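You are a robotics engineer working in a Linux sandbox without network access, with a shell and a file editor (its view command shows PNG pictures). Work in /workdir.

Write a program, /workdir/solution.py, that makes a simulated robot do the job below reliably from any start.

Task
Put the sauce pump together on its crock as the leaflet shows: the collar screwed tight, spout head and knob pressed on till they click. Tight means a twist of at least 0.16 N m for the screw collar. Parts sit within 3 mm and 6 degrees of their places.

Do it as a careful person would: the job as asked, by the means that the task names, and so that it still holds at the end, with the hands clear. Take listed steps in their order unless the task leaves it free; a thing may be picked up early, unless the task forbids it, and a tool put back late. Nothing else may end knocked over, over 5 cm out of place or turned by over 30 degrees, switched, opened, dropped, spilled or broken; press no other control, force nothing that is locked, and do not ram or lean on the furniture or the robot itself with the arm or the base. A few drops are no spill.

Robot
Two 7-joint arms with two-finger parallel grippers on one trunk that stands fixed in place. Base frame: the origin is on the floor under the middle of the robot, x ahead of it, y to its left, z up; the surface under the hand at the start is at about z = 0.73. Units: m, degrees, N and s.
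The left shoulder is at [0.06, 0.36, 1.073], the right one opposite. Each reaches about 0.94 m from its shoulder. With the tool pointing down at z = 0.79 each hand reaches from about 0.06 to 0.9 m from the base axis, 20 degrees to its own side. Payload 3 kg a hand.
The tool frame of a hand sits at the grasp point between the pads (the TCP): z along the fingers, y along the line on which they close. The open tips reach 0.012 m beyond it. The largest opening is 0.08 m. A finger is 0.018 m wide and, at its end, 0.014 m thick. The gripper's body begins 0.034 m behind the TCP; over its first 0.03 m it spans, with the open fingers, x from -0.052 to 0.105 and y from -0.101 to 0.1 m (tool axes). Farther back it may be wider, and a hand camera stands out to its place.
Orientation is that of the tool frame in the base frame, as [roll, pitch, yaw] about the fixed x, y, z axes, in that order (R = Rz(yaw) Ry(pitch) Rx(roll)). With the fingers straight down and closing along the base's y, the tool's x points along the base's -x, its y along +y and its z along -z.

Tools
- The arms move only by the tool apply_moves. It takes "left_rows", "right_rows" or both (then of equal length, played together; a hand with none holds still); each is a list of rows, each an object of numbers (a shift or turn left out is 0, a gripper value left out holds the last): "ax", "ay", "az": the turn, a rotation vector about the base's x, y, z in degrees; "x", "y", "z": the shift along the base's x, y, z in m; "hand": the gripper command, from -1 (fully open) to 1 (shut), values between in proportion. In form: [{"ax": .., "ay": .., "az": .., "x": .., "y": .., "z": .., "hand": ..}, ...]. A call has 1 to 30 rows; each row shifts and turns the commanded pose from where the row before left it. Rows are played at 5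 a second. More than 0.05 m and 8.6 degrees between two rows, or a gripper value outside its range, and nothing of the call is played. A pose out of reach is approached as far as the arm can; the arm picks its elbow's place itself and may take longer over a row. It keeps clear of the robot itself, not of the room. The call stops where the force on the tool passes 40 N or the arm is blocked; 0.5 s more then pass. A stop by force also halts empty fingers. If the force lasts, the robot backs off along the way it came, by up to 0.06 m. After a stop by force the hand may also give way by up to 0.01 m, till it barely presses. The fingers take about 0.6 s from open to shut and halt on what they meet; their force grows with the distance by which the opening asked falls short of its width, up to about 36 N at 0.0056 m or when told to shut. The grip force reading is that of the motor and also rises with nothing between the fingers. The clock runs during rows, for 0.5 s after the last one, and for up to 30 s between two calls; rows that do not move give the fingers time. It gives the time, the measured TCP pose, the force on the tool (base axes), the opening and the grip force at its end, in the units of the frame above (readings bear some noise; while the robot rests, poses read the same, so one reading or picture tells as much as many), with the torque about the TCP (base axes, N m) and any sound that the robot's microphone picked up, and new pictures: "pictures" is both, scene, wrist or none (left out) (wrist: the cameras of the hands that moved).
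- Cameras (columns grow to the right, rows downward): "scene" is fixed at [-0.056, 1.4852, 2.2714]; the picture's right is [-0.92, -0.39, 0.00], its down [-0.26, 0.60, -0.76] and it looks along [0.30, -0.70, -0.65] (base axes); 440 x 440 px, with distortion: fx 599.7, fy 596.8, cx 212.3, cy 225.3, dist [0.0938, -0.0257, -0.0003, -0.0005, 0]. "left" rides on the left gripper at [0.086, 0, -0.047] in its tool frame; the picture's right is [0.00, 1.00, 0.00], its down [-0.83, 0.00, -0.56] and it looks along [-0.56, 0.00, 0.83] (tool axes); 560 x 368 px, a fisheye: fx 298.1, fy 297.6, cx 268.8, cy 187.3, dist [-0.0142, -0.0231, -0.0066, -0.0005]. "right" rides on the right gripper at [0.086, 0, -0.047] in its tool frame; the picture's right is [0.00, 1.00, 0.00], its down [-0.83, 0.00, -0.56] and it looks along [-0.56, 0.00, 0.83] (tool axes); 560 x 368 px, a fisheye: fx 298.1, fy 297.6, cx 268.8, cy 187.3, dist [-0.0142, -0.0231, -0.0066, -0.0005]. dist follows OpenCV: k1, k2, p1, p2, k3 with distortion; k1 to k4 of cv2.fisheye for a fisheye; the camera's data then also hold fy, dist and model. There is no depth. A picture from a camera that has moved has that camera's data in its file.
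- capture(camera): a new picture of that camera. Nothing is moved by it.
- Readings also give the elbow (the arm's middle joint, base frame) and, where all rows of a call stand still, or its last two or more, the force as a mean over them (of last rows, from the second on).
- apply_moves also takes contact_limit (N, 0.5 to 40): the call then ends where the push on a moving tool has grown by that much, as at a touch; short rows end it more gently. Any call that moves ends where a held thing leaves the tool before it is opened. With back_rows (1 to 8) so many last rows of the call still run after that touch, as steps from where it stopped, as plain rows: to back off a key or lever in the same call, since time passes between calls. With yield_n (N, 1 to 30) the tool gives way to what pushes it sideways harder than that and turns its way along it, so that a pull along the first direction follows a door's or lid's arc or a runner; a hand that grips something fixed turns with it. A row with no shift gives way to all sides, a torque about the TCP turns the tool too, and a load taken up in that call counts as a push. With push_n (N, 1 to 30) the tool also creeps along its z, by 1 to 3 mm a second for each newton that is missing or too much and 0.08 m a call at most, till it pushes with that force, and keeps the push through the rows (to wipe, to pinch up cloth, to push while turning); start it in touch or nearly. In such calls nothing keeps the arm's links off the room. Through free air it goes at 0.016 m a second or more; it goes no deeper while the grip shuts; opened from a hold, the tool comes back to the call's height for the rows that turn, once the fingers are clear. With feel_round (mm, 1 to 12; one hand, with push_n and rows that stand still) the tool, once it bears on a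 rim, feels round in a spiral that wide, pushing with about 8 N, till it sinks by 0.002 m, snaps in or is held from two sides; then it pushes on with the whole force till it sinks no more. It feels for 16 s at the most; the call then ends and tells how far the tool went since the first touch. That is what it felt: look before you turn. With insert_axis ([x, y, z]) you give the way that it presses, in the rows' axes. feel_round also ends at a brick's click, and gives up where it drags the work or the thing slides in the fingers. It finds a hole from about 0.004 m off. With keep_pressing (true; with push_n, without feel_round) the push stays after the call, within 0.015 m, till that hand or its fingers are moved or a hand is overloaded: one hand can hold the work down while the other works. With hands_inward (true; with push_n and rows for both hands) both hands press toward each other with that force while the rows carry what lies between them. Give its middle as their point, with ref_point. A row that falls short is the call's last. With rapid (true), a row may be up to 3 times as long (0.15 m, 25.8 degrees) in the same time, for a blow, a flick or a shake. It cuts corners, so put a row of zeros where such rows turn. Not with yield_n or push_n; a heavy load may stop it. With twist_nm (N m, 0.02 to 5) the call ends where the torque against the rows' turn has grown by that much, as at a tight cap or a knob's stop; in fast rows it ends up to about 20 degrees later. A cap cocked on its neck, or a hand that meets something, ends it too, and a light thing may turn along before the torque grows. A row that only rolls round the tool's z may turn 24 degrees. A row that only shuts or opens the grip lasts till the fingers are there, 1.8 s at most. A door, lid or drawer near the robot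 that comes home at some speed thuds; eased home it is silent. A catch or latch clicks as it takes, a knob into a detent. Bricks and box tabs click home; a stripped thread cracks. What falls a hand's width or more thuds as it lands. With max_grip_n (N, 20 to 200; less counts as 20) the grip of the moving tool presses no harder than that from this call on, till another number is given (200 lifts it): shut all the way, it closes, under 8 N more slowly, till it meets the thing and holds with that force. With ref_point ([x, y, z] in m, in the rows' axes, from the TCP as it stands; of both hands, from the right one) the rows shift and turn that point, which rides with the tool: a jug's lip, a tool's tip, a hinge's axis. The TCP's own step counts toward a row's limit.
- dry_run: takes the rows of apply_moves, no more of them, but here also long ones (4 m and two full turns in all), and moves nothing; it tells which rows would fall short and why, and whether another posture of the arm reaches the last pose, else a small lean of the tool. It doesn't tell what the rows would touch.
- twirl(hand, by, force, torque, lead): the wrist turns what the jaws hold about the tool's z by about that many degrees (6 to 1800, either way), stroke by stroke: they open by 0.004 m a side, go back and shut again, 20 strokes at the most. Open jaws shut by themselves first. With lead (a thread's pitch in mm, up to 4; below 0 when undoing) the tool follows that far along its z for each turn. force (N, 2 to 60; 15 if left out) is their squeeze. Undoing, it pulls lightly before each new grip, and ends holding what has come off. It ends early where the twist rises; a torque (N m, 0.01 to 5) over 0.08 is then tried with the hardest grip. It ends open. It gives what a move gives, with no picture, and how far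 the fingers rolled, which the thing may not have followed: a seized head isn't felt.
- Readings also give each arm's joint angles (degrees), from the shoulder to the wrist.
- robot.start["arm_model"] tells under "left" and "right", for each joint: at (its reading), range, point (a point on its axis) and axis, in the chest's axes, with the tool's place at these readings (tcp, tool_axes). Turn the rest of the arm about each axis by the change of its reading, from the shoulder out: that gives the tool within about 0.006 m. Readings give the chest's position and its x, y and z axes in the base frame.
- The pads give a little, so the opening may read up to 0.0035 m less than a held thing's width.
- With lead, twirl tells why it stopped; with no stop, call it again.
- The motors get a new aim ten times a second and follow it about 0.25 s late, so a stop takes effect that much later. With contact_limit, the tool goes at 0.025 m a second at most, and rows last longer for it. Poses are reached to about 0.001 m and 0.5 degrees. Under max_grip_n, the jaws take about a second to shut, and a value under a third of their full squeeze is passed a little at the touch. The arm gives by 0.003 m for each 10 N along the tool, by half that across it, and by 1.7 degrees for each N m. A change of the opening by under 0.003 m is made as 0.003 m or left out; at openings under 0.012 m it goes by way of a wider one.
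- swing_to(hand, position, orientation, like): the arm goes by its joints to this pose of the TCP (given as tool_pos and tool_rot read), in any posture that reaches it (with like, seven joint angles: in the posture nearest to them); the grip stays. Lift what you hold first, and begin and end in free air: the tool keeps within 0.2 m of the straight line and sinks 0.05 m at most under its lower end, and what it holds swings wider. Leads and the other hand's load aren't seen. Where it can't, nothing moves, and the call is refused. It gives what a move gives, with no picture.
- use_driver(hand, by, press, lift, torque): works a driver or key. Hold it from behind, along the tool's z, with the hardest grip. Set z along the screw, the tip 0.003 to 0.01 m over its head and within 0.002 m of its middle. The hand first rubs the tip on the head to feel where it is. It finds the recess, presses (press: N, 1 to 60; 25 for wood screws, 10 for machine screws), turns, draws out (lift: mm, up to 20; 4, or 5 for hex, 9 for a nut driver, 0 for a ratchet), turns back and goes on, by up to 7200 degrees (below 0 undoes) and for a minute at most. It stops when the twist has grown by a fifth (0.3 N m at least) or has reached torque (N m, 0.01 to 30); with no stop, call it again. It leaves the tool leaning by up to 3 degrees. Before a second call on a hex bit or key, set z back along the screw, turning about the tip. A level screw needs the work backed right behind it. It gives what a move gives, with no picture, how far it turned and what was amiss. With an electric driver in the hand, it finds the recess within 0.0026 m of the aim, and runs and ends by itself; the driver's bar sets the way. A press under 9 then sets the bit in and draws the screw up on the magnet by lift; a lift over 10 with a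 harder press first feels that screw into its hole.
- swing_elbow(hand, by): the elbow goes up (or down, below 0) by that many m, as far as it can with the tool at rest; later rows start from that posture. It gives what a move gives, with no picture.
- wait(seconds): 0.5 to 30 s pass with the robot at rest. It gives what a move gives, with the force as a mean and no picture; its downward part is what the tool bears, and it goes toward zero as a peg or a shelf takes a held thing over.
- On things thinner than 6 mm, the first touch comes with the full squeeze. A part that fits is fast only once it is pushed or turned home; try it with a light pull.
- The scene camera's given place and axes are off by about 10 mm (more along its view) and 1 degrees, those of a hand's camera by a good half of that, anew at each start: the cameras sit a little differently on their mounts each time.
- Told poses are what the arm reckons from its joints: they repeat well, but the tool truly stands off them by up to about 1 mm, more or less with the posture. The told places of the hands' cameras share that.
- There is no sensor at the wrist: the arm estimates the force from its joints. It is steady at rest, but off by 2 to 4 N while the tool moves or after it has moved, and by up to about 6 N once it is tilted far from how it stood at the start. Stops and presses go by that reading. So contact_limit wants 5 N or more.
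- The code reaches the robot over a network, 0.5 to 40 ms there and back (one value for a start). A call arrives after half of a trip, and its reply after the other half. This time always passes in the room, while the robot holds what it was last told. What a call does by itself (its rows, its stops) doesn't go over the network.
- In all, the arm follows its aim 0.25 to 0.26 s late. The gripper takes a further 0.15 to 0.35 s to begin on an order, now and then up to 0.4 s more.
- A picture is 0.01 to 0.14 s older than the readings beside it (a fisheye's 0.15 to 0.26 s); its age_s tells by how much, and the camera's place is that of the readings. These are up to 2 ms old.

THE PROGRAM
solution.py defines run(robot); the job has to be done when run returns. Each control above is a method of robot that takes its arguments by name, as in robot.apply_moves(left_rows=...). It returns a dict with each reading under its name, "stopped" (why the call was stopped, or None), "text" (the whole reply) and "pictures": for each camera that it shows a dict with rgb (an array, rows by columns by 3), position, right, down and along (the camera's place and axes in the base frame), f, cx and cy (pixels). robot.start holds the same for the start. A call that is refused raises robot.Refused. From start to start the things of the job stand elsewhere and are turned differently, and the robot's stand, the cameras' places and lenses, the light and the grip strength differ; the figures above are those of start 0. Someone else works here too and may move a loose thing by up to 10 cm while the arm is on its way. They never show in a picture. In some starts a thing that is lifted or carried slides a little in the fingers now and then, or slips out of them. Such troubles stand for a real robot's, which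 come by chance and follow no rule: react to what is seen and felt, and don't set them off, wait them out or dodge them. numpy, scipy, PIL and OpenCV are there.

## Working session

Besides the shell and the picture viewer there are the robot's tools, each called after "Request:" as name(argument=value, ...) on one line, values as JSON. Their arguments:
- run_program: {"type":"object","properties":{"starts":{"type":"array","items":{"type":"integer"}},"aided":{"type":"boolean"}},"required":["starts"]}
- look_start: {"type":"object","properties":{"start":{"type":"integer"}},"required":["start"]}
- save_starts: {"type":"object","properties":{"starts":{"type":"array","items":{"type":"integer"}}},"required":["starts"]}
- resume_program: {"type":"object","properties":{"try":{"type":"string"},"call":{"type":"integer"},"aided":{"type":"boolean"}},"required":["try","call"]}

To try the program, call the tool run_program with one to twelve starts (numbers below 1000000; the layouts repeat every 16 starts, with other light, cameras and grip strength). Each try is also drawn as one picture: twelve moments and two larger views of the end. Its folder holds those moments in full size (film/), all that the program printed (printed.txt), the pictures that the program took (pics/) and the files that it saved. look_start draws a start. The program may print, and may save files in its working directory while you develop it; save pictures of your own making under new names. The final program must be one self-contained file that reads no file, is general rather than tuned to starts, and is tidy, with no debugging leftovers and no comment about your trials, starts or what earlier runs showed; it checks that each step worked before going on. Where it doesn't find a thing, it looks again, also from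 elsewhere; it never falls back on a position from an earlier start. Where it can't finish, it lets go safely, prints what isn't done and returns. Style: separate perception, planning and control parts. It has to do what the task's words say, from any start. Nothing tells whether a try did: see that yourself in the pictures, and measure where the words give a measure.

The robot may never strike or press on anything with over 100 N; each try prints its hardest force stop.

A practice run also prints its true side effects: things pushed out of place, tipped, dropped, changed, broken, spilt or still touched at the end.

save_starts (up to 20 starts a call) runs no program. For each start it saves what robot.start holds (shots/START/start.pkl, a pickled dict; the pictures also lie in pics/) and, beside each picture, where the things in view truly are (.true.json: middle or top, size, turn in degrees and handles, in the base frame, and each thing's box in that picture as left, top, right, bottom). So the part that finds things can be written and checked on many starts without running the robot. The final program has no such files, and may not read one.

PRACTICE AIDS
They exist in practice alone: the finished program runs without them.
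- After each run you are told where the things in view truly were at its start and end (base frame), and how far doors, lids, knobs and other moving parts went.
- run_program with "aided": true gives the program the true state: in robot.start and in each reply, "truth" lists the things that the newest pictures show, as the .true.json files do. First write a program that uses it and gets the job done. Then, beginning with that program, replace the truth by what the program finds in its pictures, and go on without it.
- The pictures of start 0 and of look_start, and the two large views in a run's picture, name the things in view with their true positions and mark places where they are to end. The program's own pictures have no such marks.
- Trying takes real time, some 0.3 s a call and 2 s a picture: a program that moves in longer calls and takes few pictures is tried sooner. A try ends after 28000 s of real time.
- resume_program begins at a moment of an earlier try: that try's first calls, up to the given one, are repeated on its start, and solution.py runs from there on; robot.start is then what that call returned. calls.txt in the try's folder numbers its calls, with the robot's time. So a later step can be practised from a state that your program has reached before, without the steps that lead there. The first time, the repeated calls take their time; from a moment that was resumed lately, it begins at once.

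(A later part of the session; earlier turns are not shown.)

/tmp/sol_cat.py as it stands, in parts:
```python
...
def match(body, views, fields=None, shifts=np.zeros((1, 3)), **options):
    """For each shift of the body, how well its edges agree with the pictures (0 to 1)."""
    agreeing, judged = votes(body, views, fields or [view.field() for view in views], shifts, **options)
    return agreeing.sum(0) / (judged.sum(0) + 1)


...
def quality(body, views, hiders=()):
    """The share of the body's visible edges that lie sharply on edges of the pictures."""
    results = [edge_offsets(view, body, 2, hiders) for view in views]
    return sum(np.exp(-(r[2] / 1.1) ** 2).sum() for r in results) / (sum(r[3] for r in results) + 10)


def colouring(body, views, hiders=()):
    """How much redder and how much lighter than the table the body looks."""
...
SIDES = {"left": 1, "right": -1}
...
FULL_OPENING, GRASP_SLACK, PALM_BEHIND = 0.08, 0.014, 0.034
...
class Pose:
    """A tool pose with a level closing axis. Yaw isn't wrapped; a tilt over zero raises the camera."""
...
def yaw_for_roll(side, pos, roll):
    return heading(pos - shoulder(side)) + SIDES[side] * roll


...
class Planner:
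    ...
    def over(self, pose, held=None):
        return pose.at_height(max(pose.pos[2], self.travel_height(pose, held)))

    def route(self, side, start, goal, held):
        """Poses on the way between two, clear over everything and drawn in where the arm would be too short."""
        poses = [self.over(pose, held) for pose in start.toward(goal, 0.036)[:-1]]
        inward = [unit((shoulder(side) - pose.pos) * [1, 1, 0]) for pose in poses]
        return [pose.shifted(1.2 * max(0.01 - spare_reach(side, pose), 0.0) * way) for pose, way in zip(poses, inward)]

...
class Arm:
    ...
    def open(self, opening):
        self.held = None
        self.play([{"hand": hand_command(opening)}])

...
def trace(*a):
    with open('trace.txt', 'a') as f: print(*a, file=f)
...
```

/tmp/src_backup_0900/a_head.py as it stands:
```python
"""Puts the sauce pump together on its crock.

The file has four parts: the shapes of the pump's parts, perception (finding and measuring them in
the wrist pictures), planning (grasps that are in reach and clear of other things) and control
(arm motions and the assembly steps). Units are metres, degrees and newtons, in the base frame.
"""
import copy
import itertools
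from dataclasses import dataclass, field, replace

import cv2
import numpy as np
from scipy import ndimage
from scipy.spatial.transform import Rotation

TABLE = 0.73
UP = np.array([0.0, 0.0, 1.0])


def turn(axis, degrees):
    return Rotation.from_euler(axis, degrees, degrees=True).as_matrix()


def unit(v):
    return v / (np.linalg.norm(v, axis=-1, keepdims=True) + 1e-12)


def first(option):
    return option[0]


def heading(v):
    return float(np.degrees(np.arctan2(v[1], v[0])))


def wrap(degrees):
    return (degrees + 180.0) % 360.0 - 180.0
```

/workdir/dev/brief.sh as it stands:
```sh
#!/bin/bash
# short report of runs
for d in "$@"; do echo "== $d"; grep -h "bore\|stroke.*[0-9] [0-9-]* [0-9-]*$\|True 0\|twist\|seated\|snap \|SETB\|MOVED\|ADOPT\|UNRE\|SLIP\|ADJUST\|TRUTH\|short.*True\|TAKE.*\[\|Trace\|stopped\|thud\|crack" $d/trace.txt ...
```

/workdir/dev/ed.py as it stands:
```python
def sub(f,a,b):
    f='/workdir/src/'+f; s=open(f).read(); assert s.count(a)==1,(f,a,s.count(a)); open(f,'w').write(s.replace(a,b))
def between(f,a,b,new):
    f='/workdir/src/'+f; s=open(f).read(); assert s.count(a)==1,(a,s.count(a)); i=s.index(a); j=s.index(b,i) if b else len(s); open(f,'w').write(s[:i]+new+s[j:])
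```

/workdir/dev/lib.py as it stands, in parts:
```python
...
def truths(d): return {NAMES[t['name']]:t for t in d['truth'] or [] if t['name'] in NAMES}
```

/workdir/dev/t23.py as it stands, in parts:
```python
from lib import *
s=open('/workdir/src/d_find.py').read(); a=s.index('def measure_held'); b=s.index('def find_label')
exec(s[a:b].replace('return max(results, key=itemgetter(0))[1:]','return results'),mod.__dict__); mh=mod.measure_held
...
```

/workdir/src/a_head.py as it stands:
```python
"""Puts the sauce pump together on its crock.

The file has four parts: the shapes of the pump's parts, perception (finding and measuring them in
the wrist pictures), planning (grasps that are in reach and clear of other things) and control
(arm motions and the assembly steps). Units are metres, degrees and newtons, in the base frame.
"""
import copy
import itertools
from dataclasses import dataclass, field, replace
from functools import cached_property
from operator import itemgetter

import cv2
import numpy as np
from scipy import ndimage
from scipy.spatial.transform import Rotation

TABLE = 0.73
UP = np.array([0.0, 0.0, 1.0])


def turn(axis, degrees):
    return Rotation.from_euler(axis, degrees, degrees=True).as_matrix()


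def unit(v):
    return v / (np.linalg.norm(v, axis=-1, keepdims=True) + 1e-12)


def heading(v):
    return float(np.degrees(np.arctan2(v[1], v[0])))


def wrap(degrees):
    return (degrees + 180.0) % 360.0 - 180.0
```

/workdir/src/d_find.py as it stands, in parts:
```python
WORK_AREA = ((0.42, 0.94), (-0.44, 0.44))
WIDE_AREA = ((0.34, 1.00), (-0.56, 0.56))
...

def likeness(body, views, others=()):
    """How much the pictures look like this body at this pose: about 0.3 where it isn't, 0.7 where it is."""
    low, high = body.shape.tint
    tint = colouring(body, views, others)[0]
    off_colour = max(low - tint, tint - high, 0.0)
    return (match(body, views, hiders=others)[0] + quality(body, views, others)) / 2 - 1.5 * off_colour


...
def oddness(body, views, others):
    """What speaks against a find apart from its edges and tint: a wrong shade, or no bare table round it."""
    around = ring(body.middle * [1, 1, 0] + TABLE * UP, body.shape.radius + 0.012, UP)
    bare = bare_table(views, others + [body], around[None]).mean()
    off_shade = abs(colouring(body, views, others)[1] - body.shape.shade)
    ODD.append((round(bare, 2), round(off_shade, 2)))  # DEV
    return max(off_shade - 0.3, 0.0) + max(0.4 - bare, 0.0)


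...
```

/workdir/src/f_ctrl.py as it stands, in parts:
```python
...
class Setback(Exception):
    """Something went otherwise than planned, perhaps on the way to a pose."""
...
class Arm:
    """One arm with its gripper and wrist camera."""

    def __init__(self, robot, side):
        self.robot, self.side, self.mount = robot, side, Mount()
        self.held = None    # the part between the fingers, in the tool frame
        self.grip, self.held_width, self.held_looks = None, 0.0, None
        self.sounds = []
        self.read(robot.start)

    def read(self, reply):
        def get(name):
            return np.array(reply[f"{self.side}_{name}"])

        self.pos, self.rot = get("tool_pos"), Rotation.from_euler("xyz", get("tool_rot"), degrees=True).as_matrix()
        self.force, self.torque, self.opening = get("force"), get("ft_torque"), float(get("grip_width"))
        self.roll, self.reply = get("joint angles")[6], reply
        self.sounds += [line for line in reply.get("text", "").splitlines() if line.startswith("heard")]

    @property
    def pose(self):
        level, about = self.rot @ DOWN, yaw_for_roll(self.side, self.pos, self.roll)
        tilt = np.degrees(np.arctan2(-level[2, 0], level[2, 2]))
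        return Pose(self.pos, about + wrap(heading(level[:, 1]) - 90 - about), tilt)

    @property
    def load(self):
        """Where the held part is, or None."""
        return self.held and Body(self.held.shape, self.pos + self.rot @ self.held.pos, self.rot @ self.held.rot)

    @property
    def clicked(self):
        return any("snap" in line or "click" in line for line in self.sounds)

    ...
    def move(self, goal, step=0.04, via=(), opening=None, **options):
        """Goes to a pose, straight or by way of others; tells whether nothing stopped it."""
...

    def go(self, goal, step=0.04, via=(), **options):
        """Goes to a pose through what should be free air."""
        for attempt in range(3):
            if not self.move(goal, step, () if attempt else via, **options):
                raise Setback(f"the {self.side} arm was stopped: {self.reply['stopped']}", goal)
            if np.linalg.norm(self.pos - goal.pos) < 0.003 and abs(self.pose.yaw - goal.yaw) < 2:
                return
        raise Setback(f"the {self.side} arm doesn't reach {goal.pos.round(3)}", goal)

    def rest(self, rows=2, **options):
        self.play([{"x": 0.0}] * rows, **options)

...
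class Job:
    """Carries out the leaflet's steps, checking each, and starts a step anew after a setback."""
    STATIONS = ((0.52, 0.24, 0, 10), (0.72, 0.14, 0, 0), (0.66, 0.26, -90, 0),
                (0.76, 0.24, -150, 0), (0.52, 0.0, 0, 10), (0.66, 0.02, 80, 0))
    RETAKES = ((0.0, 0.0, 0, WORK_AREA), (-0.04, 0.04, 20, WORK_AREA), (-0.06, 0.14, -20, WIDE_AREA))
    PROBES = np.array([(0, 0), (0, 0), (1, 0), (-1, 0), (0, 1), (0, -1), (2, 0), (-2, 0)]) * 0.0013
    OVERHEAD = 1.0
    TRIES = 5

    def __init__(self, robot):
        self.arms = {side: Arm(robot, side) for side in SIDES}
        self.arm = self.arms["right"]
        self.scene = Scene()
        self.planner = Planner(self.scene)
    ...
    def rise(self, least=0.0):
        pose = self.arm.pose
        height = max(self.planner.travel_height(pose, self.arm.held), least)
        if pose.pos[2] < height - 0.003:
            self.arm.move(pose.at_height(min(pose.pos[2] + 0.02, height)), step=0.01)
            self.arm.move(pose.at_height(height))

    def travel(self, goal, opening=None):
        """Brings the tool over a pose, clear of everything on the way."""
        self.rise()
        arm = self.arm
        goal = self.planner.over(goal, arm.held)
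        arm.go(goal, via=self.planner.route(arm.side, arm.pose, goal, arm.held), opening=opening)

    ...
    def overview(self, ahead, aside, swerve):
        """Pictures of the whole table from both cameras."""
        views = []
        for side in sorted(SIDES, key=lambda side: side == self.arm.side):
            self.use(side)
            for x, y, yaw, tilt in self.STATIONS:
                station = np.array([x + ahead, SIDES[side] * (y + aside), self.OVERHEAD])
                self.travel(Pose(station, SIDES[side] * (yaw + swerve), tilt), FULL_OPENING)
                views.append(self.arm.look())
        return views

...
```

```bash
cd /workdir; ls runs | tail -12; cat dev/lib.py | head -60; cat dev/t31.py; cat dev/t33.py; cat dev/t34.py
```

```text
017_start28
018_start0
018_start1
018_start6
019_start6
020_start6
021_start1
021_start2
022_start32
022_start36
022_start37
022_start46
import sys,glob,pickle,time,os
import numpy as np, cv2
ns={'__name__':'sol'}
import types
mod=types.ModuleType('sol'); sys.modules['sol']=mod
src=''.join(open(f).read() for f in sorted(glob.glob('/workdir/src/[a-y]_*.py')))
open('/tmp/sol_cat.py','w').write(src)
exec(compile(src,'/tmp/sol_cat.py','exec'),mod.__dict__)
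globals().update({k:v for k,v in mod.__dict__.items() if not k.startswith('__')})
NAMES={'sauce crock':CROCK,'crock lid':LID,'pump barrel':BARREL,'valve ball':BALL,'pump spring':SPRING,'pump plunger':PLUNGER,'screw collar':COLLAR,'spout head':HEAD,'push knob':KNOB}
def true_body(t):
    s=NAMES[t['name']]; p=np.array([*t['centre'][:2],t['foot_top_z'][0]]); R=turn('z',t['yaw']-90)
    if s is HEAD: p-=0.0325*R[:,0]
    return Body(s,p,R)
def rotm(r): return Rotation.from_euler('xyz',r,degrees=True).as_matrix()
def survey(f):
    d=pickle.load(open(f,'rb')); M={'left':Mount(),'right':Mount()}
    V=[View(v['pic'],M[v['arm']],np.array(v['pos']),rotm(v['rot']),v['width']) for v in d['views']]
    T={NAMES[t['name']].name:true_body(t) for t in d['truth'] if t['name'] in NAMES}
    return V,M,T,d
SURV=sorted(glob.glob('/workdir/runs/01[45]_*/survey.pkl'),key=lambda f:int(f.split('start')[1].split('/')[0]))
def draw(view,bodies,S=1,crop=None,col=(0,0,255),apart=3):
    im=cv2.resize(np.clip(view.rgb,0,255).astype('u1')[...,::-1],None,fx=S,fy=S,interpolation=cv2.INTER_CUBIC)
    m=cv2.resize(view.usable,None,fx=S,fy=S,interpolation=cv2.INTER_NEAREST); e=cv2.morphologyEx(m,cv2.MORPH_GRADIENT,np.ones((2,2)))>0; im[e]=(255,128,0)
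    for b in bodies:
        for u in view.edges_of(b,apart,hiders=bodies)[1]:
            x,y=((u+.5)*S).astype(int)
            if 0<=x<im.shape[1] and 0<=y<im.shape[0]: im[y:y+1+(S>2),x:x+1+(S>2)]=col
    if crop is not None:
        x0,y0,x1,y1=[int(c*S) for c in crop]; im=cv2.copyMakeBorder(im,600,600,600,600,0)[y0+600:y1+600,x0+600:x1+600]
    return np.ascontiguousarray(im[::-1,::-1])
def sheet(ims,cols,out='/workdir/view/a.png'):
    ims=list(ims)
    while len(ims)%cols: ims.append(np.zeros_like(ims[0]))
    cv2.imwrite(out,np.vstack([np.hstack(ims[i:i+cols]) for i in range(0,len(ims),cols)]))
BYNAME={s.name:s for s in SHAPES+(CROCK,)}
def stock(f):
    V,M,T,d=survey(f); m,b=pickle.load(open(f.replace('survey.pkl','stock.pkl'),'rb'))
    for k in M: M[k].__dict__.update(m[k])
    for v in V: v.update()
    return V,M,T,{n:Body(BYNAME[n],*x) for n,x in b.items()},d
def zoom(v,b,bodies,S=4,half=40):
    c=v.project(b.at(b.shape.height/2)); return draw(v,bodies,S,(int(c[0])-half,int(c[1])-half,int(c[0])+half,int(c[1])+half))
def inview(v,b):
    c=v.project(b.at(b.shape.height/2)); return 30<c[0]<530 and 20<c[1]<320 and v.usable[int(c[1]),int(c[0])]

def run_views(folder):
    out=[]
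    with open(glob.glob(f'/workdir/runs/{folder}*')[0]+'/views.pkl','rb') as f:
        while True:
            try: d=pickle.load(f)
            except EOFError: break
            out.append(d)
    return out
def mkview(d,load=True):
    m=Mount(); m.__dict__.update(d['mount']); h=d["held"]; return View(d["pic"],m,d["pos"],d["rot"],d["width"],Body(BYNAME[h[0]],d["pos"]+d["rot"]@h[1],d["rot"]@h[2]) if h and load else None)
def truths(d): return {NAMES[t['name']]:t for t in d['truth'] or [] if t['name'] in NAMES}
from lib import *
def first_survey(run):
    A=run_views(run); D=A[:12]; M={}
    for d in A[12:]:
        if d['arm'] not in M: M[d['arm']]=Mount(); M[d['arm']].__dict__.update(d['mount'])
    T={}
    for d in D: T.update(truths(d))
    return [View(d['pic'],M[d['arm']],d['pos'],d['rot'],d['width']) for d in D],T,D
if __name__=='__main__':
    V,T,D=first_survey('022_start32'); B={s:true_body(t) for s,t in T.items()}; others=[b for s,b in B.items() if s is not BALL]
    ims=[]
    for b in (B[BALL],on_table(BALL,np.array([.717,.382,0]))):
        sc,bb=measure_resting(b,V,others); print(b.pos,bb.pos,sc,match(bb,V,hiders=others),quality(bb,V,others),warmth(bb,V,others))
        for v in V:
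            c=v.project(b.middle); ims.append(draw(v,[],4,(int(c[0])-25,int(c[1])-25,int(c[0])+25,int(c[1])+25)) if inview(v,b) else np.zeros((200,200,3),'u1'))
    print([(round(s,2),b.pos.round(3)) for s,b in scan(on_table(BALL,UP),V,[v.field(others) for v in V],WORK_AREA,round_only=True)])
    sheet(ims,6)
from t31 import *
mod.trace=lambda *a:None
runs=['022_start32','022_start36','022_start37','022_start46','021_start1','021_start2']
def cases():
    for r in runs:
        V,T,D=first_survey(r); yield r[4:],V,[true_body(t) for t in T.values()]
    for f in SURV[3::3]:
        V,M,T,B,d=stock(f); yield f.split('/')[-2][4:],V,list(B.values())
for k,(name,V,B) in enumerate(cases()):
    if k%2!=int(sys.argv[1]): continue
    for sh in SHAPES:
        t0=time.time(); true=[b for b in B if b.shape is sh][0]; ODD.clear()
        sc,b=find_part(sh,V,[b for b in B if b.shape is not sh],WORK_AREA); me=[o for o in ODD if np.hypot(*(o[4]-true.pos[:2]))<.012]; ok=b is not None and np.linalg.norm(b.pos-true.pos)<.004
        t1=time.time()-t0; ODD.clear(); sc2,b2=find_part(sh,V,B,WIDE_AREA); top=sorted(ODD,key=lambda o:-o[3])[:1]; raw=max([o[2] for o in ODD],default=0)
        print(name,sh.name[:6],'OK ' if ok else 'BAD',f'{sc:.2f}',[float(x) for x in me[0][:2]] if me else None,f'| false {sc2:.2f} raw {raw:.2f}',[[float(x) for x in o[:2]]+[o[4].tolist()] for o in top],f'{t1:.0f}s',flush=True)
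from t31 import *
mod.trace=lambda *a:None
for run in ['022_start32','022_start36','022_start46','021_start1','021_start2']:
    V,T,D=first_survey(run); B=[true_body(t) for t in T.values()]; s,b=find_part(KNOB,V,B,WIDE_AREA); print(run,round(s,2),colouring(b,V,B).round(2),[f'{x.shape.name[:4]} {colouring(x,V,B)[0]:.2f}' for x in B],flush=True)
```

```bash
cd /workdir; cat > dev/joints.py <<'EOF'
import pickle,sys,numpy as np
def load(p):
    out=[]
    with open(p,'rb') as f:
        while True:
            try: out.append(pickle.load(f))
            except EOFError: return out
for run in sys.argv[1:]:
    T=load(run+'/truths.pkl')
    print(run,len(T))
    for side in ('left','right'):
        J=np.array([r[side+'_joint angles'] for n,r in T if side+'_joint angles' in r])
        print(side,'min',J.min(0),'max',J.max(0)); print('   j1',J[::len(J)//24,0].round().astype(int)); print('   j3',J[::len(J)//24,2].round().astype(int))
EOF
python dev/joints.py runs/022_start32 runs/022_start36 runs/021_start1; python - <<'EOF'
import pickle
s=pickle.load(open('/workdir/shots/0/start.pkl','rb'))
for j in s['arm_model']['left']['joints'] if 'joints' in s['arm_model']['left'] else s['arm_model']['left'].items(): print(j)
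EOF
```

```text
runs/022_start32 241
left min [  -7.1  -73.6 -147.    43.4  -65.8   34.2 -149. ] max [164.2  60.3  22.4 152.1  41.8  93.7 118.9]
   j1 [  7  -7   8   8  35  38  38  15  15  15  39  36  36  31 122 142  41  98
 164  51 106 152  51  51 152]
   j3 [   2   22  -26  -26  -28   -9  -11  -31  -31  -31  -41  -47  -47  -28
 -147 -137  -50  -82 -121  -53  -84 -102  -53  -53 -102]
right min [ -11.1  -67.8  -53.8   74.6  -46.8   49.1 -148.2] max [ 76.2  46.8  27.4 152.8  34.4  88.6 110.4]
   j1 [ 19   0  18  35  15  15  15  29  20  23 -11  10  27   4  36   4   4  18
  18  22  32  32  52  46  46]
   j3 [  6 -18   0  -6 -31 -31 -31   7   5  10  -8  11   3 -23  -5 -22   5 -34
 -34 -14 -45 -45 -43 -52 -52]
runs/022_start36 410
left min [ -34.6  -41.2  -22.8   49.8  -36.2   16.7 -142.9] max [ 34.1  60.   32.2 152.8   9.   80.  110.2]
   j1 [ -1   4   6  17  20   0  15  34   8  16   6  18   7   6   6   6  15  11
 -14 -14  14  14 -11   6   9]
   j3 [  5 -23   7  10  14  15  14 -10  18  13   4   9  28  30  31  32  14  12
  -6  -6  18  17  15  28  27]
right min [  -1.9  -44.9  -31.8   51.   -23.3   31.  -135.8] max [ 38.   63.9  15.1 152.6  13.3  75.1 107.6]
   j1 [20 16 15 15 15 15 15 15 15 15 15 15 15 15 15 15 15 15 38 38 13 13 13 13
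 13]
   j3 [  6  -2 -32 -32 -32 -32 -32 -32 -31 -31 -31 -31 -31 -31 -31 -31 -31 -31
 -11 -11 -30 -30 -30 -29 -29]
runs/021_start1 436
left min [ -54.9  -44.3  -23.2   43.2  -62.7   16.9 -168.7] max [ 47.5  77.7  55.3 152.6  21.8  88.  110.7]
   j1 [  2   5  10  13  12  22  21  11   9  19   8   3  20  15 -20 -21  -7   7
  13 -25 -26  -6  22  -8 -10]
   j3 [  6 -23   2   6   8  26   4   8   3  10  12  18  -2   4  45  47  29  32
  18  53  55  29  18  32  44]
right min [  -6.7  -42.8  -27.6   56.   -20.    55.1 -133.2] max [ 37.1  50.4  21.7 152.7   6.   74.3 109. ]
   j1 [11 10  9  9  9  9  9  9  9  9  9  9  9  9  9  9  9  9  9  9  9  9 10 10
 10]
   j3 [  5   4 -27 -27 -27 -27 -27 -26 -26 -26 -26 -26 -26 -26 -26 -26 -26 -26
 -26 -26 -26 -26 -28 -28 -28]
('at', [8.0, -19.38, 7.47, 134.17, 2.73, 65.05, 13.89])
('range', [[-164.0, 164.0], [-99.0, 99.0], [-164.0, 164.0], [6.0, 174.0], [-164.0, 164.0], [-33.0, 179.0], [-209.0, 119.0]])
('point', [[0.06, 0.36, 0.0], [0.06, 0.36, 0.0], [-0.0438, 0.3746, 0.2981], [0.0311, 0.3532, 0.3252], [0.4019, 0.2574, 0.2381], [0.4019, 0.2574, 0.2381], [0.4874, 0.2362, 0.1312]])
('axis', [[0.0, 0.0, -1.0], [0.1392, 0.9903, 0.0], [0.3285, -0.0462, -0.9434], [0.2595, 0.9648, 0.0431], [-0.8803, 0.2179, 0.4214], [0.2403, 0.9707, 0.0], [-0.0004, 0.0001, 1.0]])
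('slides', [False, False, False, False, False, False, False])
('tcp', [0.4874, 0.2362, 0.0312])
('tool_axes', [[-1.0, 0.0002, -0.0004], [0.0002, 1.0, -0.0001], [0.0004, -0.0001, -1.0]])
```

```bash
cd /workdir/dev; python - <<'EOF'
from ed import *
sub('d_find.py','''def likeness(body, views, others=()):
    """How much the pictures look like this body at this pose: about 0.3 where it isn't, 0.7 where it is."""
    low, high = body.shape.tint
    tint = colouring(body, views, others)[0]
    off_colour = max(low - tint, tint - high, 0.0)
    return (match(body, views, hiders=others)[0] + quality(body, views, others)) / 2 - 1.5 * off_colour
''','''def off_colour(body, views, others):
    """How far the body's tint and shade in the pictures are from its shape's."""
    (low, high), (tint, shade) = body.shape.tint, colouring(body, views, others)
    return max(low - tint, tint - high, 0.0), abs(shade - body.shape.shade)


def likeness(body, views, others=()):
    """How much the pictures look like this body at this pose: about 0.3 where it isn't, 0.7 where it is."""
    edges = (match(body, views, hiders=others)[0] + quality(body, views, others)) / 2
    return edges - 1.5 * off_colour(body, views, others)[0]
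''')
sub('d_find.py','''    """What speaks against a find apart from its edges and tint: a wrong shade, or no bare table round it."""''','''    """What speaks against a find on the table: a wrong colour, or no bare table round it."""''')
sub('d_find.py','''    off_shade = abs(colouring(body, views, others)[1] - body.shape.shade)
''','''    off_tint, off_shade = off_colour(body, views, others)
''')
sub('d_find.py','return max(off_shade - 0.3, 0.0) + max(0.4 - bare, 0.0)','return 1.5 * off_tint + max(off_shade - 0.3, 0.0) + max(0.4 - bare, 0.0)')
sub('f_ctrl.py','''        self.roll, self.reply = get("joint angles")[6], reply
''','''        self.joints, self.reply = get("joint angles"), reply
''')
sub('f_ctrl.py','yaw_for_roll(self.side, self.pos, self.roll)','yaw_for_roll(self.side, self.pos, self.joints[6])')
sub('f_ctrl.py','''    @property
    def clicked(self):''','''    @property
    def twisted(self):
        """Whether the elbow has wandered aside, which narrows the reach."""
        return abs(self.joints[2]) > 35

    @property
    def clicked(self):''')
between('f_ctrl.py','''    def go(self, goal''','''    def rest(self''','''    def go(self, goal, step=0.04, via=(), exact=True, **options):
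        """Goes to a pose through what should be free air."""
        for attempt in range(3):
            if not self.move(goal, step, () if attempt else via, **options):
                raise Setback(f"the {self.side} arm was stopped: {self.reply['stopped']}", goal)
            if not exact or np.linalg.norm(self.pos - goal.pos) < 0.003 and abs(self.pose.yaw - goal.yaw) < 2:
                return
        raise Setback(f"the {self.side} arm doesn't reach {goal.pos.round(3)}", goal)

    def straighten(self, goal):
        """Goes to a pose close by, into the posture with the elbow over the arm."""
        angles = Rotation.from_matrix(goal.rot).as_euler("xyz", degrees=True)
        trace("STRAIGHTEN", self.side, self.joints)  # DEV
        with contextlib.suppress(self.robot.Refused):
            self.read(self.robot.swing_to(hand=self.side, position=goal.pos.tolist(), orientation=angles.tolist(),
                                          like=self.STRAIGHT))
        trace("   to", self.joints, self.pos)  # DEV

''')
sub('f_ctrl.py','''    """One arm with its gripper and wrist camera."""

''','''    """One arm with its gripper and wrist camera."""
    STRAIGHT = [-20, -38, 0, 153, 0, 65, -20]

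''')
sub('a_head.py','import copy\n','import contextlib\nimport copy\n')
between('f_ctrl.py','''    STATIONS = (''','''    PROBES =''','''    STATIONS = ((0.52, 0.24, 15, 10), (0.72, 0.14, 18, 0), (0.66, 0.26, -80, 0),    # x, y, wrist roll, tilt
                (0.76, 0.24, -140, 0), (0.52, 0.0, 38, 10), (0.66, 0.02, 102, 0))
    RETAKES = ((0.0, 0.0, 0, WORK_AREA), (-0.04, 0.04, -22, WORK_AREA), (-0.06, 0.14, -42, WIDE_AREA))
''')
between('f_ctrl.py','''    def travel(self, goal''','''    @property
    def holder''','''    def travel(self, goal, opening=None, exact=True):
        """Brings the tool over a pose, clear of everything on the way."""
        self.rise()
        arm = self.arm
        goal = self.planner.over(goal, arm.held)
        arm.go(goal, via=self.planner.route(arm.side, arm.pose, goal, arm.held), exact=exact, opening=opening)

    def park(self):
        aside = Pose(np.array([0.38, 0.48 * SIDES[self.arm.side], 1.08]))
        self.rise(self.OVERHEAD - 0.02)
        self.travel(aside, FULL_OPENING, exact=False)
        if self.arm.twisted and not self.arm.held:
            self.arm.straighten(aside)

    def use(self, side):
        if side != self.arm.side or self.arm.twisted and not self.arm.held:
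            self.park()
        self.arm = self.arms[side]
        return self.arm

''')
sub('f_ctrl.py','''            for x, y, yaw, tilt in self.STATIONS:
                station = np.array([x + ahead, SIDES[side] * (y + aside), self.OVERHEAD])
                self.travel(Pose(station, SIDES[side] * (yaw + swerve), tilt), FULL_OPENING)
''','''            for x, y, roll, tilt in self.STATIONS:
                station = np.array([x + ahead, SIDES[side] * (y + aside), self.OVERHEAD])
                self.travel(Pose(station, yaw_for_roll(side, station, roll + swerve), tilt), FULL_OPENING, exact=False)
''')
EOF
cd ..; ./build.sh dev; cd dev; sed -i 's/colouring(b,V,B).round(2)/colouring(b,V,B).round(2)/' t34.py; timeout 500 python t34.py | cut -c1-80
```

```text
1931 solution.py
022_start32 0.18 [-0.01 -0.69] ['croc 0.20', 'lid 0.01', 'barr 0.08', 'ball 0.03
022_start36 0.31 [ 0.01 -0.44] ['croc 0.20', 'lid 0.02', 'barr 0.10', 'ball -0.0
022_start46 0.23 [-0.01 -0.35] ['croc 0.20', 'lid 0.02', 'barr 0.12', 'ball 0.00
021_start1 0.26 [-0.  -0.4] ['croc 0.19', 'lid 0.00', 'barr 0.09', 'ball 0.03', 
021_start2 0.24 [-0.02 -0.65] ['croc 0.19', 'lid 0.00', 'barr 0.09', 'ball 0.04'
```

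Request:
run_program(starts=[32,19,22,23], aided=true)

```text
start 32: the program ran to its end; ended at 731 s after 418 calls; force stops 0; side effects: none; picture: runs/023_start32/film.png
truly, at the start (base frame, m): sauce crock middle [0.723, -0.07, 0.782], turned -4.0 degrees; crock lid middle [0.763, 0.221, 0.744], turned 38.0 degrees; pump barrel middle [0.66, 0.057, 0.794], turned -87.0 degrees; valve ball middle [0.863, -0.16, 0.739], turned 121.0 degrees; pump spring middle [0.53, -0.123, 0.76], turned 54.0 degrees; pump plunger middle [0.582, -0.048, 0.774], turned 165.0 degrees; screw collar middle [0.625, 0.194, 0.747], turned -126.0 degrees; spout head middle [0.555, 0.079, 0.747], turned -118.0 degrees; push knob middle [0.764, 0.104, 0.74], turned -103.0 degrees; crank grip middle [0.65, 0.375, 0.752], turned -90.0 degrees; crank nut middle [0.72, 0.375, 0.741], turned -90.0 degrees; small parts board middle [0.6, -0.138, 0.742], turned -90.0 degrees; churn crank middle [0.6, 0.485, 0.753], turned -90.0 degrees; can lid middle [0.7, 0.48, 0.743], turned -90.0 degrees; large tier middle [0.61, -0.347, 0.743], turned -90.0 degrees; churn bridge middle [0.7, 0.59, 0.737], turned 0.0 degrees
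truly, at the end (base frame, m): sauce crock middle [0.728, -0.07, 0.782], turned -14.0 degrees; crock lid middle [0.728, -0.072, 0.842], turned 7.0 degrees; pump plunger middle [0.728, -0.072, 0.874], turned 108.0 degrees; screw collar middle [0.728, -0.072, 0.859], turned -148.0 degrees; spout head middle [0.719, -0.104, 0.923], turned -15.0 degrees; push knob middle [0.728, -0.072, 0.942], turned -120.0 degrees; tier spacer middle [0.59, -0.478, 0.738], turned -90.0 degrees; churn crank middle [0.6, 0.485, 0.753], turned -90.0 degrees; tier spacer middle [0.59, -0.558, 0.738], turned -90.0 degrees; large tier middle [0.61, -0.347, 0.743], turned -90.0 degrees; crank grip middle [0.65, 0.375, 0.752], turned -90.0 degrees
Setback: the collar isn't where it was
The pump is put together.

start 19: the program ran to its end; ended at 831 s after 446 calls; force stops 0; side effects: none; picture: runs/023_start19/film.png
truly, at the start (base frame, m): sauce crock middle [0.742, 0.069, 0.782], turned 72.0 degrees; crock lid middle [0.703, 0.211, 0.744], turned 90.0 degrees; pump barrel middle [0.494, -0.055, 0.794], turned -47.0 degrees; valve ball middle [0.722, -0.182, 0.739], turned -113.0 degrees; pump spring middle [0.561, -0.071, 0.76], turned -33.0 degrees; pump plunger middle [0.615, -0.049, 0.774], turned -135.0 degrees; screw collar middle [0.53, 0.107, 0.747], turned -96.0 degrees; spout head middle [0.736, -0.075, 0.747], turned 156.0 degrees; push knob middle [0.513, 0.014, 0.74], turned -74.0 degrees; crank grip middle [0.6, 0.325, 0.752], turned -90.0 degrees; small parts board middle [0.55, -0.187, 0.742], turned -90.0 degrees; crank nut middle [0.67, 0.325, 0.741], turned -90.0 degrees; churn crank middle [0.55, 0.435, 0.753], turned -90.0 degrees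; can lid middle [0.65, 0.43, 0.743], turned -90.0 degrees; large tier middle [0.56, -0.397, 0.743], turned -90.0 degrees; churn bridge middle [0.65, 0.54, 0.737], turned 0.0 degrees
truly, at the end (base frame, m): sauce crock middle [0.748, 0.069, 0.782], turned 61.0 degrees; crock lid middle [0.747, 0.069, 0.842], turned -68.0 degrees; pump plunger middle [0.747, 0.07, 0.874], turned -174.0 degrees; screw collar middle [0.747, 0.069, 0.859], turned -120.0 degrees; spout head middle [0.776, 0.054, 0.923], turned 61.0 degrees; push knob middle [0.748, 0.069, 0.942], turned -61.0 degrees; tier spacer middle [0.54, -0.527, 0.738], turned -90.0 degrees; churn crank middle [0.55, 0.435, 0.753], turned -90.0 degrees; large tier middle [0.56, -0.397, 0.743], turned -90.0 degrees; tier spacer middle [0.54, -0.607, 0.738], turned -90.0 degrees; crank grip middle [0.6, 0.325, 0.752], turned -90.0 degrees; can lid middle [0.65, 0.43, 0.743], turned -90.0 degrees; churn bridge middle [0.65, 0.54, 0.737], turned 0.0 degrees
Setback: the lid isn't where it was
The pump is put together.

start 22: the program ran to its end; ended at 626 s after 372 calls; force stops 0; side effects: none; picture: runs/023_start22/film.png
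truly, at the start (base frame, m): sauce crock middle [0.685, 0.118, 0.782], turned -87.0 degrees; crock lid middle [0.744, 0.286, 0.744], turned 138.0 degrees; pump barrel middle [0.78, -0.005, 0.794], turned 28.0 degrees; valve ball middle [0.723, -0.085, 0.739], turned 23.0 degrees; pump spring middle [0.795, 0.091, 0.76], turned -124.0 degrees; pump plunger middle [0.789, 0.157, 0.774], turned 131.0 degrees; screw collar middle [0.606, 0.29, 0.747], turned 76.0 degrees; spout head middle [0.578, 0.166, 0.747], turned 178.0 degrees; push knob middle [0.51, 0.197, 0.74], turned 64.0 degrees; crank grip middle [0.6, 0.475, 0.752], turned -90.0 degrees; small parts board middle [0.55, -0.037, 0.742], turned -90.0 degrees; crank nut middle [0.67, 0.475, 0.741], turned -90.0 degrees; churn crank middle [0.55, 0.585, 0.753], turned -90.0 degrees; large tier middle [0.56, -0.247, 0.743], turned -90.0 degrees; can lid middle [0.65, 0.58, 0.743], turned -90.0 degrees; fountain basin middle [0.73, -0.232, 0.745], turned -90.0 degrees
truly, at the end (base frame, m): sauce crock middle [0.686, 0.116, 0.782], turned -92.0 degrees; crock lid middle [0.684, 0.116, 0.842], turned 111.0 degrees; pump plunger middle [0.684, 0.116, 0.874], turned 56.0 degrees; screw collar middle [0.684, 0.116, 0.859], turned 49.0 degrees; spout head middle [0.652, 0.117, 0.923], turned -93.0 degrees; push knob middle [0.684, 0.116, 0.942], turned 91.0 degrees; tier spacer middle [0.54, -0.457, 0.738], turned -90.0 degrees; tier spacer middle [0.54, -0.377, 0.738], turned -90.0 degrees; crank grip middle [0.6, 0.475, 0.752], turned -90.0 degrees; churn crank middle [0.55, 0.585, 0.753], turned -90.0 degrees; can lid middle [0.65, 0.58, 0.743], turned -90.0 degrees; crank nut middle [0.67, 0.475, 0.741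], turned -90.0 degrees; large tier middle [0.56, -0.247, 0.743], turned -90.0 degrees
The pump is put together.

start 23: the program ran to its end; ended at 619 s after 374 calls; force stops 0; side effects: none; picture: runs/023_start23/film.png
truly, at the start (base frame, m): sauce crock middle [0.621, 0.119, 0.782], turned -14.0 degrees; crock lid middle [0.767, 0.311, 0.744], turned 73.0 degrees; pump barrel middle [0.752, 0.195, 0.794], turned 21.0 degrees; valve ball middle [0.757, -0.14, 0.739], turned -127.0 degrees; pump spring middle [0.485, -0.112, 0.76], turned 1.0 degrees; pump plunger middle [0.583, 0.014, 0.774], turned -101.0 degrees; screw collar middle [0.491, 0.201, 0.747], turned 6.0 degrees; spout head middle [0.723, -0.009, 0.747], turned 55.0 degrees; push knob middle [0.639, 0.242, 0.74], turned -94.0 degrees; small parts board middle [0.55, -0.087, 0.742], turned -90.0 degrees; crank grip middle [0.6, 0.425, 0.752], turned -90.0 degrees; large tier middle [0.56, -0.297, 0.743], turned -90.0 degrees; churn crank middle [0.55, 0.535, 0.753], turned -90.0 degrees; crank nut middle [0.67, 0.425, 0.741], turned -90.0 degrees; can lid middle [0.65, 0.53, 0.743], turned -90.0 degrees; fountain basin middle [0.73, -0.282, 0.745], turned -90.0 degrees
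truly, at the end (base frame, m): sauce crock middle [0.624, 0.121, 0.782], turned -20.0 degrees; crock lid middle [0.623, 0.121, 0.842], turned -50.0 degrees; pump plunger middle [0.624, 0.122, 0.874], turned 119.0 degrees; screw collar middle [0.623, 0.121, 0.859], turned -17.0 degrees; spout head middle [0.613, 0.091, 0.923], turned -19.0 degrees; push knob middle [0.624, 0.122, 0.942], turned -118.0 degrees; tier spacer middle [0.54, -0.507, 0.738], turned -90.0 degrees; tier spacer middle [0.54, -0.427, 0.738], turned -90.0 degrees; churn crank middle [0.55, 0.535, 0.753], turned -90.0 degrees; crank grip middle [0.6, 0.425, 0.752], turned -90.0 degrees; large tier middle [0.56, -0.297, 0.743], turned -90.0 degrees; can lid middle [0.65, 0.53, 0.743], turned -90.0 degrees; fountain base middle [0.69, -0.467, 0.772], turned -90.0 degrees; crank nut middle [0.67, 0.425, 0.741], turned -90.0 degrees
The pump is put together.
```

```bash
cd /workdir; for r in 32 19 22 23; do W=130 dev/brief.sh runs/023_start$r | grep -v "stroke\|TRUTH\|heard\|bore"; grep -A1 STRAIGHT runs/023_start$r/trace.txt | cut -c1-120; done
```

```text
== runs/023_start32
     seated 0.59 dz 1.0 lid err [-0.9  0.6  0. ]  #54
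   MOVED screw collar [0.625, 0.194, 0.747] -> [0.71, 0.196, 0.748] yaw -126.0 -132.0 call 175 tcps [0.3799, 0.4801, 1.0803] [0.62
   MOVED screw collar [0.71, 0.196, 0.748] -> [0.72, 0.196, 0.747] yaw -132.0 -134.0 call 176 tcps [0.3799, 0.4801, 1.0803] [0.624
SETBACK the collar isn't where it was
     twist -0.4 spout  err [ 0.9  0.1 -0. ] spin -0.1 #370
     twist 0.2 spout  err [ 0.9  0.5 -0. ] spin 0.3 #416
STRAIGHTEN left [ 26.2 -50.4 -40.3 151.  -31.1  73.9   7. ]
   to [-19.4 -38.1  -1.1 152.8  -0.6  65.1 -20.3] [0.38   0.4802 1.0801]
--
STRAIGHTEN left [ 29.7 -52.7 -42.7 150.5 -33.6  76.1   9.6]
   to [-19.4 -38.   -1.1 152.8  -0.7  65.1 -19.9] [0.3801 0.4799 1.08  ]
== runs/023_start19
   MOVED crock lid [0.703, 0.211, 0.744] -> [0.65, 0.193, 0.744] yaw 90.0 91.0 call 34 tcps [0.7034, 0.21, 0.7954] [0.38, -0.4796,
   MOVED crock lid [0.65, 0.193, 0.744] -> [0.63, 0.187, 0.744] yaw 91.0 91.0 call 35 tcps [0.703, 0.2097, 0.795] [0.3801, -0.4797
SETBACK the lid isn't where it was
     ADOPTED lid err [-0.1  0.5  0.2]  #86
  short -0.0 [-0.9  4.9  1.2] True
  short 1.0 [ 0.1 -0.3  1.9] True
     twist -0.6 spout  err [-0.2  0.6 -0. ] spin 0.1 #396
     twist -0.6 spout  err [ 0.1  0.6 -0. ] spin 0.1 #443
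STRAIGHTEN left [ 24.2 -49.6 -38.7 151.3 -29.9  73.3   6.2]
   to [-19.5 -38.2  -1.  152.9  -0.6  65.1 -20.2] [0.3796 0.4798 1.08  ]
STRAIGHTEN right [ 23.7 -49.1 -38.4 151.3 -29.5  73.    5.7]
   to [-19.4 -38.1  -1.  152.8  -0.6  65.2 -20.1] [ 0.3801 -0.4797  1.0799]
--
STRAIGHTEN left [-65.2 -48.9  38.4 151.1  29.6  73.5 -46.9]
   to [-19.6 -38.1  -0.9 152.8  -0.6  65.1 -20.2] [0.3804 0.48   1.0799]
--
STRAIGHTEN right [ 21.7 -47.7 -36.7 151.4 -27.8  71.8   4.1]
   to [-19.3 -37.9  -1.2 152.6  -0.6  65.5 -20. ] [ 0.3799 -0.4799  1.0804]
--
STRAIGHTEN left [-60.9 -46.9  35.3 151.5  26.5  71.5 -44.3]
   to [-19.6 -38.1  -0.8 152.8  -0.6  65.3 -19.9] [0.3798 0.4794 1.0797]
--
STRAIGHTEN left [-65.9 -49.7  39.1 151.2  30.4  73.6 -47.3]
   to [-19.7 -38.1  -0.7 152.8  -0.7  65.1 -19.9] [0.38   0.4797 1.0802]
== runs/023_start22
     ADOPTED barrel err [ 0.9 -0.6 -0.3]  #70
  short 0.3 [ 1.1 -0.2  2.8] True
  short 2.4 [0.5 0.3 2.9] True
     twist 0.1 spout  err [ 0.2  0.1 -0. ] spin 0.4 #331
     twist 0.4 spout  err [-0.5 -0.3 -0. ] spin 0.1 #370
STRAIGHTEN right [ 33.4 -55.4 -45.  150.1 -36.4  78.1  12.3]
   to [-19.6 -38.   -0.8 152.7  -0.6  65.2 -20.1] [ 0.3803 -0.4797  1.0802]
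== runs/023_start23
  short 0.1 [ 1.6 -1.8 -2.9] True
     twist 0.1 spout  err [-0.3 -0.7 -0. ] spin -0.6 #330
     twist -0.1 spout  err [-0.2 -0.1 -0. ] spin -0.4 #372
STRAIGHTEN right [ 29.7 -52.3 -42.7 150.4 -33.6  75.7   9.2]
   to [-19.4 -38.1  -1.1 152.8  -0.8  65.2 -19.9] [ 0.3801 -0.4802  1.0802]
--
STRAIGHTEN left [-144.2   57.9  133.3  150.   -38.6   79.7   14.2]
   to [-19.4 -37.9  -0.9 152.7  -0.7  65.4 -20.1] [0.3801 0.4794 1.08  ]
```

View /workdir/runs/023_start19/film.png

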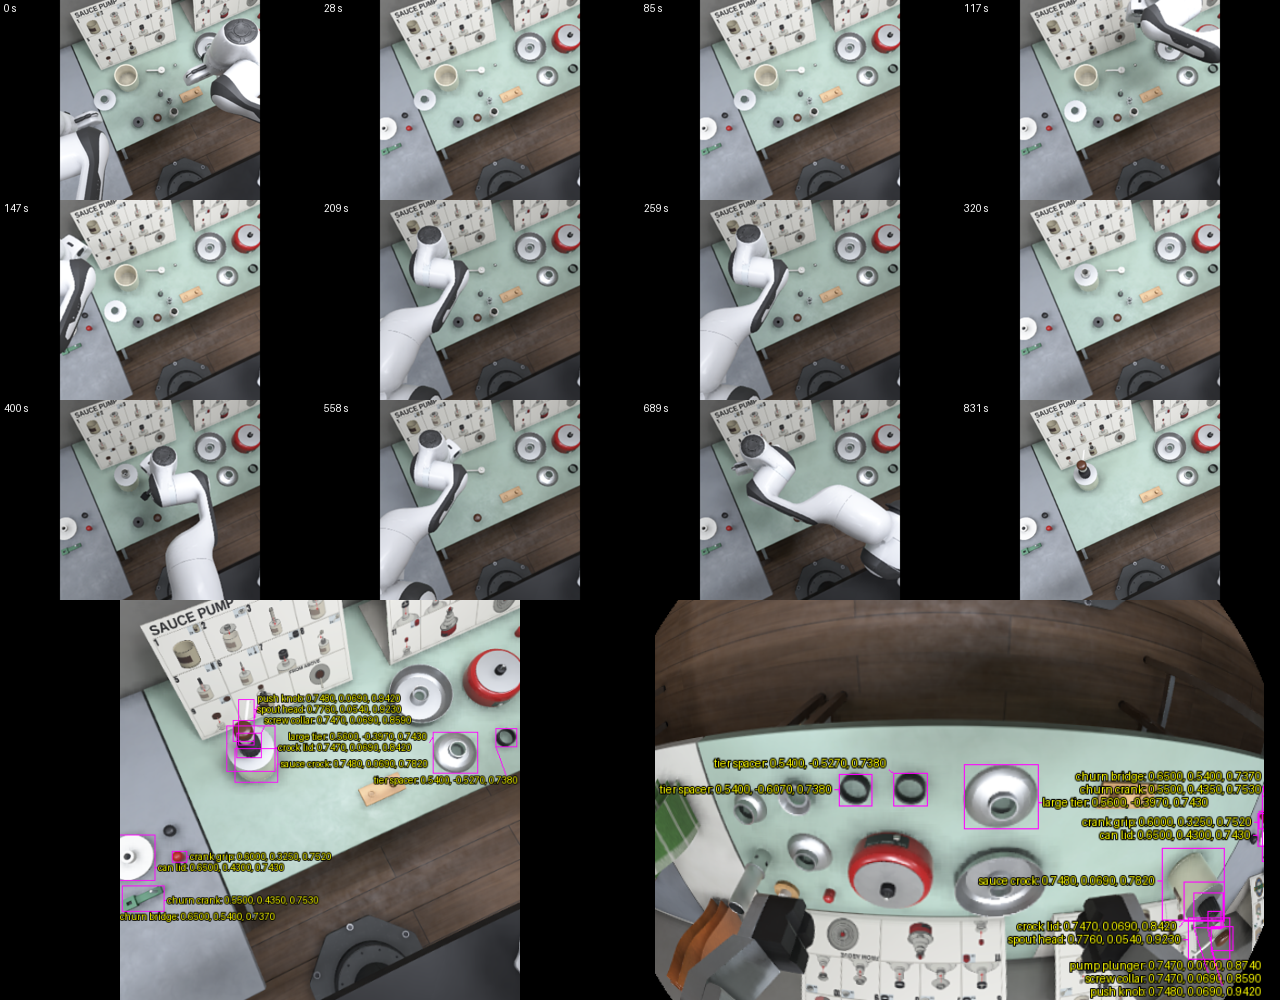

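```bash
cd /workdir; for r in 32 19 22 23; do echo == $r; grep -h -A1 "stroke" runs/023_start$r/trace.txt | grep -v '^--' | tail -4 | cut -c1-330;  grep -h "collar .* reck\|bore" runs/023_start$r/trace.txt | cut -c1-100; done
```

```text
== 32
  stroke 324 240.0 False 0.8834 
    yaws collar, lid, crock  |  |  |
  stroke 84 142.5 True 0.8852 15 11 11 18 26 23 29 24 45 66
    yaws collar, lid, crock -6 -6 -6 -6 -6 -6 -6 -6 -6 -5 | 0 0 0 0 0 0 -1 -1 -1 -5 | 0 0 0 0 0 0 0 -1 -1 -1 |
  bore change 0.112
  bore same 0.078
  bore change 0.21
     collar 0.78 reckoned 9.0 seen 8.9 collar err [-0.1 -1.2  0. ]  #240
     collar 0.75 reckoned 7.0 seen 7.2 collar err [ 0.7 -1.2  0. ]  #256
     collar 0.77 reckoned 5.0 seen 5.4 collar err [ 0.3 -0.4  0. ]  #271
     collar 0.75 reckoned 3.0 seen 3.2 collar err [-0.1 -1.4  0. ]  #286
     collar 0.75 reckoned 1.0 seen 1.2 collar err [ 0.4 -1.7  0. ]  #301
     collar 0.75 reckoned -0.0 seen 0.0 collar err [-0.5 -0.7  0. ]  #324
== 19
  stroke 324 240.0 False 0.8836 
    yaws collar, lid, crock  |  |  |
  stroke 84 142.5 True 0.8839 6 7 8 19 20 21 47 33 31 34
    yaws collar, lid, crock -7 -5 -6 -6 -6 -6 -6 -5 -7 -5 | 0 0 0 0 0 0 -1 -6 -6 -5 | 0 0 0 -1 0 0 0 -5 -1 0 |
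  bore change 0.264
  bore same 0.091
  bore change 0.213
     collar 0.71 reckoned 9.0 seen 9.1 collar err [-0.2  0.4  0. ]  #252
     collar 0.72 reckoned 7.0 seen 6.9 collar err [0.2 0.6 0. ]  #268
     collar 0.77 reckoned 5.0 seen 4.7 collar err [0.4 0.8 0. ]  #283
     collar 0.74 reckoned 3.0 seen 2.7 collar err [-0.2  0.9  0. ]  #298
     collar 0.74 reckoned 1.0 seen 0.8 collar err [0.1 0.3 0. ]  #313
     collar 0.67 reckoned -0.0 seen -0.3 collar err [-0.4  0.2  0. ]  #336
== 22
  stroke 324 240.0 False 0.8839 
    yaws collar, lid, crock  |  |  |
  stroke 84 124.5 True 0.8839 16 24 25 43 33 27 41
    yaws collar, lid, crock -6 -6 -6 -6 -6 -6 -6 | 0 0 -1 0 0 -2 -1 | 0 0 0 0 0 0 0 |
  bore change 0.285
  bore same 0.126
  bore change 0.183
     collar 0.73 reckoned 9.0 seen 8.3 collar err [ 0.1 -0.1  0. ]  #199
     collar 0.72 reckoned 7.0 seen 6.3 collar err [-0.6  0.3  0. ]  #215
     collar 0.72 reckoned 5.0 seen 4.1 collar err [-0.3 -0.3  0. ]  #230
     collar 0.74 reckoned 3.0 seen 2.2 collar err [0.1 0.7 0. ]  #245
     collar 0.75 reckoned 1.0 seen 0.1 collar err [-0.7  0.7  0. ]  #260
     collar 0.72 reckoned -0.0 seen -0.6 collar err [-0.5  1.   0. ]  #280
== 23
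  stroke 324 240.0 False 0.8836 
    yaws collar, lid, crock  |  |  |
  stroke 84 130.5 True 0.8853 8 8 27 30 39 41 45 40
    yaws collar, lid, crock -6 -6 -6 -5 -7 -5 -6 -6 | 0 0 0 0 0 -1 -6 -6 | 0 0 0 0 0 -1 0 -1 |
  bore change 0.551
  bore same 0.139
  bore change 0.346
     collar 0.75 reckoned 9.0 seen 8.8 collar err [-0.2  0.5  0. ]  #199
     collar 0.75 reckoned 7.0 seen 7.1 collar err [-0.1 -0.   0. ]  #215
     collar 0.72 reckoned 5.0 seen 5.0 collar err [-0.4  0.5  0. ]  #230
     collar 0.71 reckoned 3.0 seen 2.8 collar err [-1.   0.7  0. ]  #245
     collar 0.72 reckoned 1.0 seen 0.6 collar err [-0.7  0.9  0. ]  #260
     collar 0.68 reckoned -0.0 seen -0.2 collar err [-0.   0.8  0. ]  #281
```

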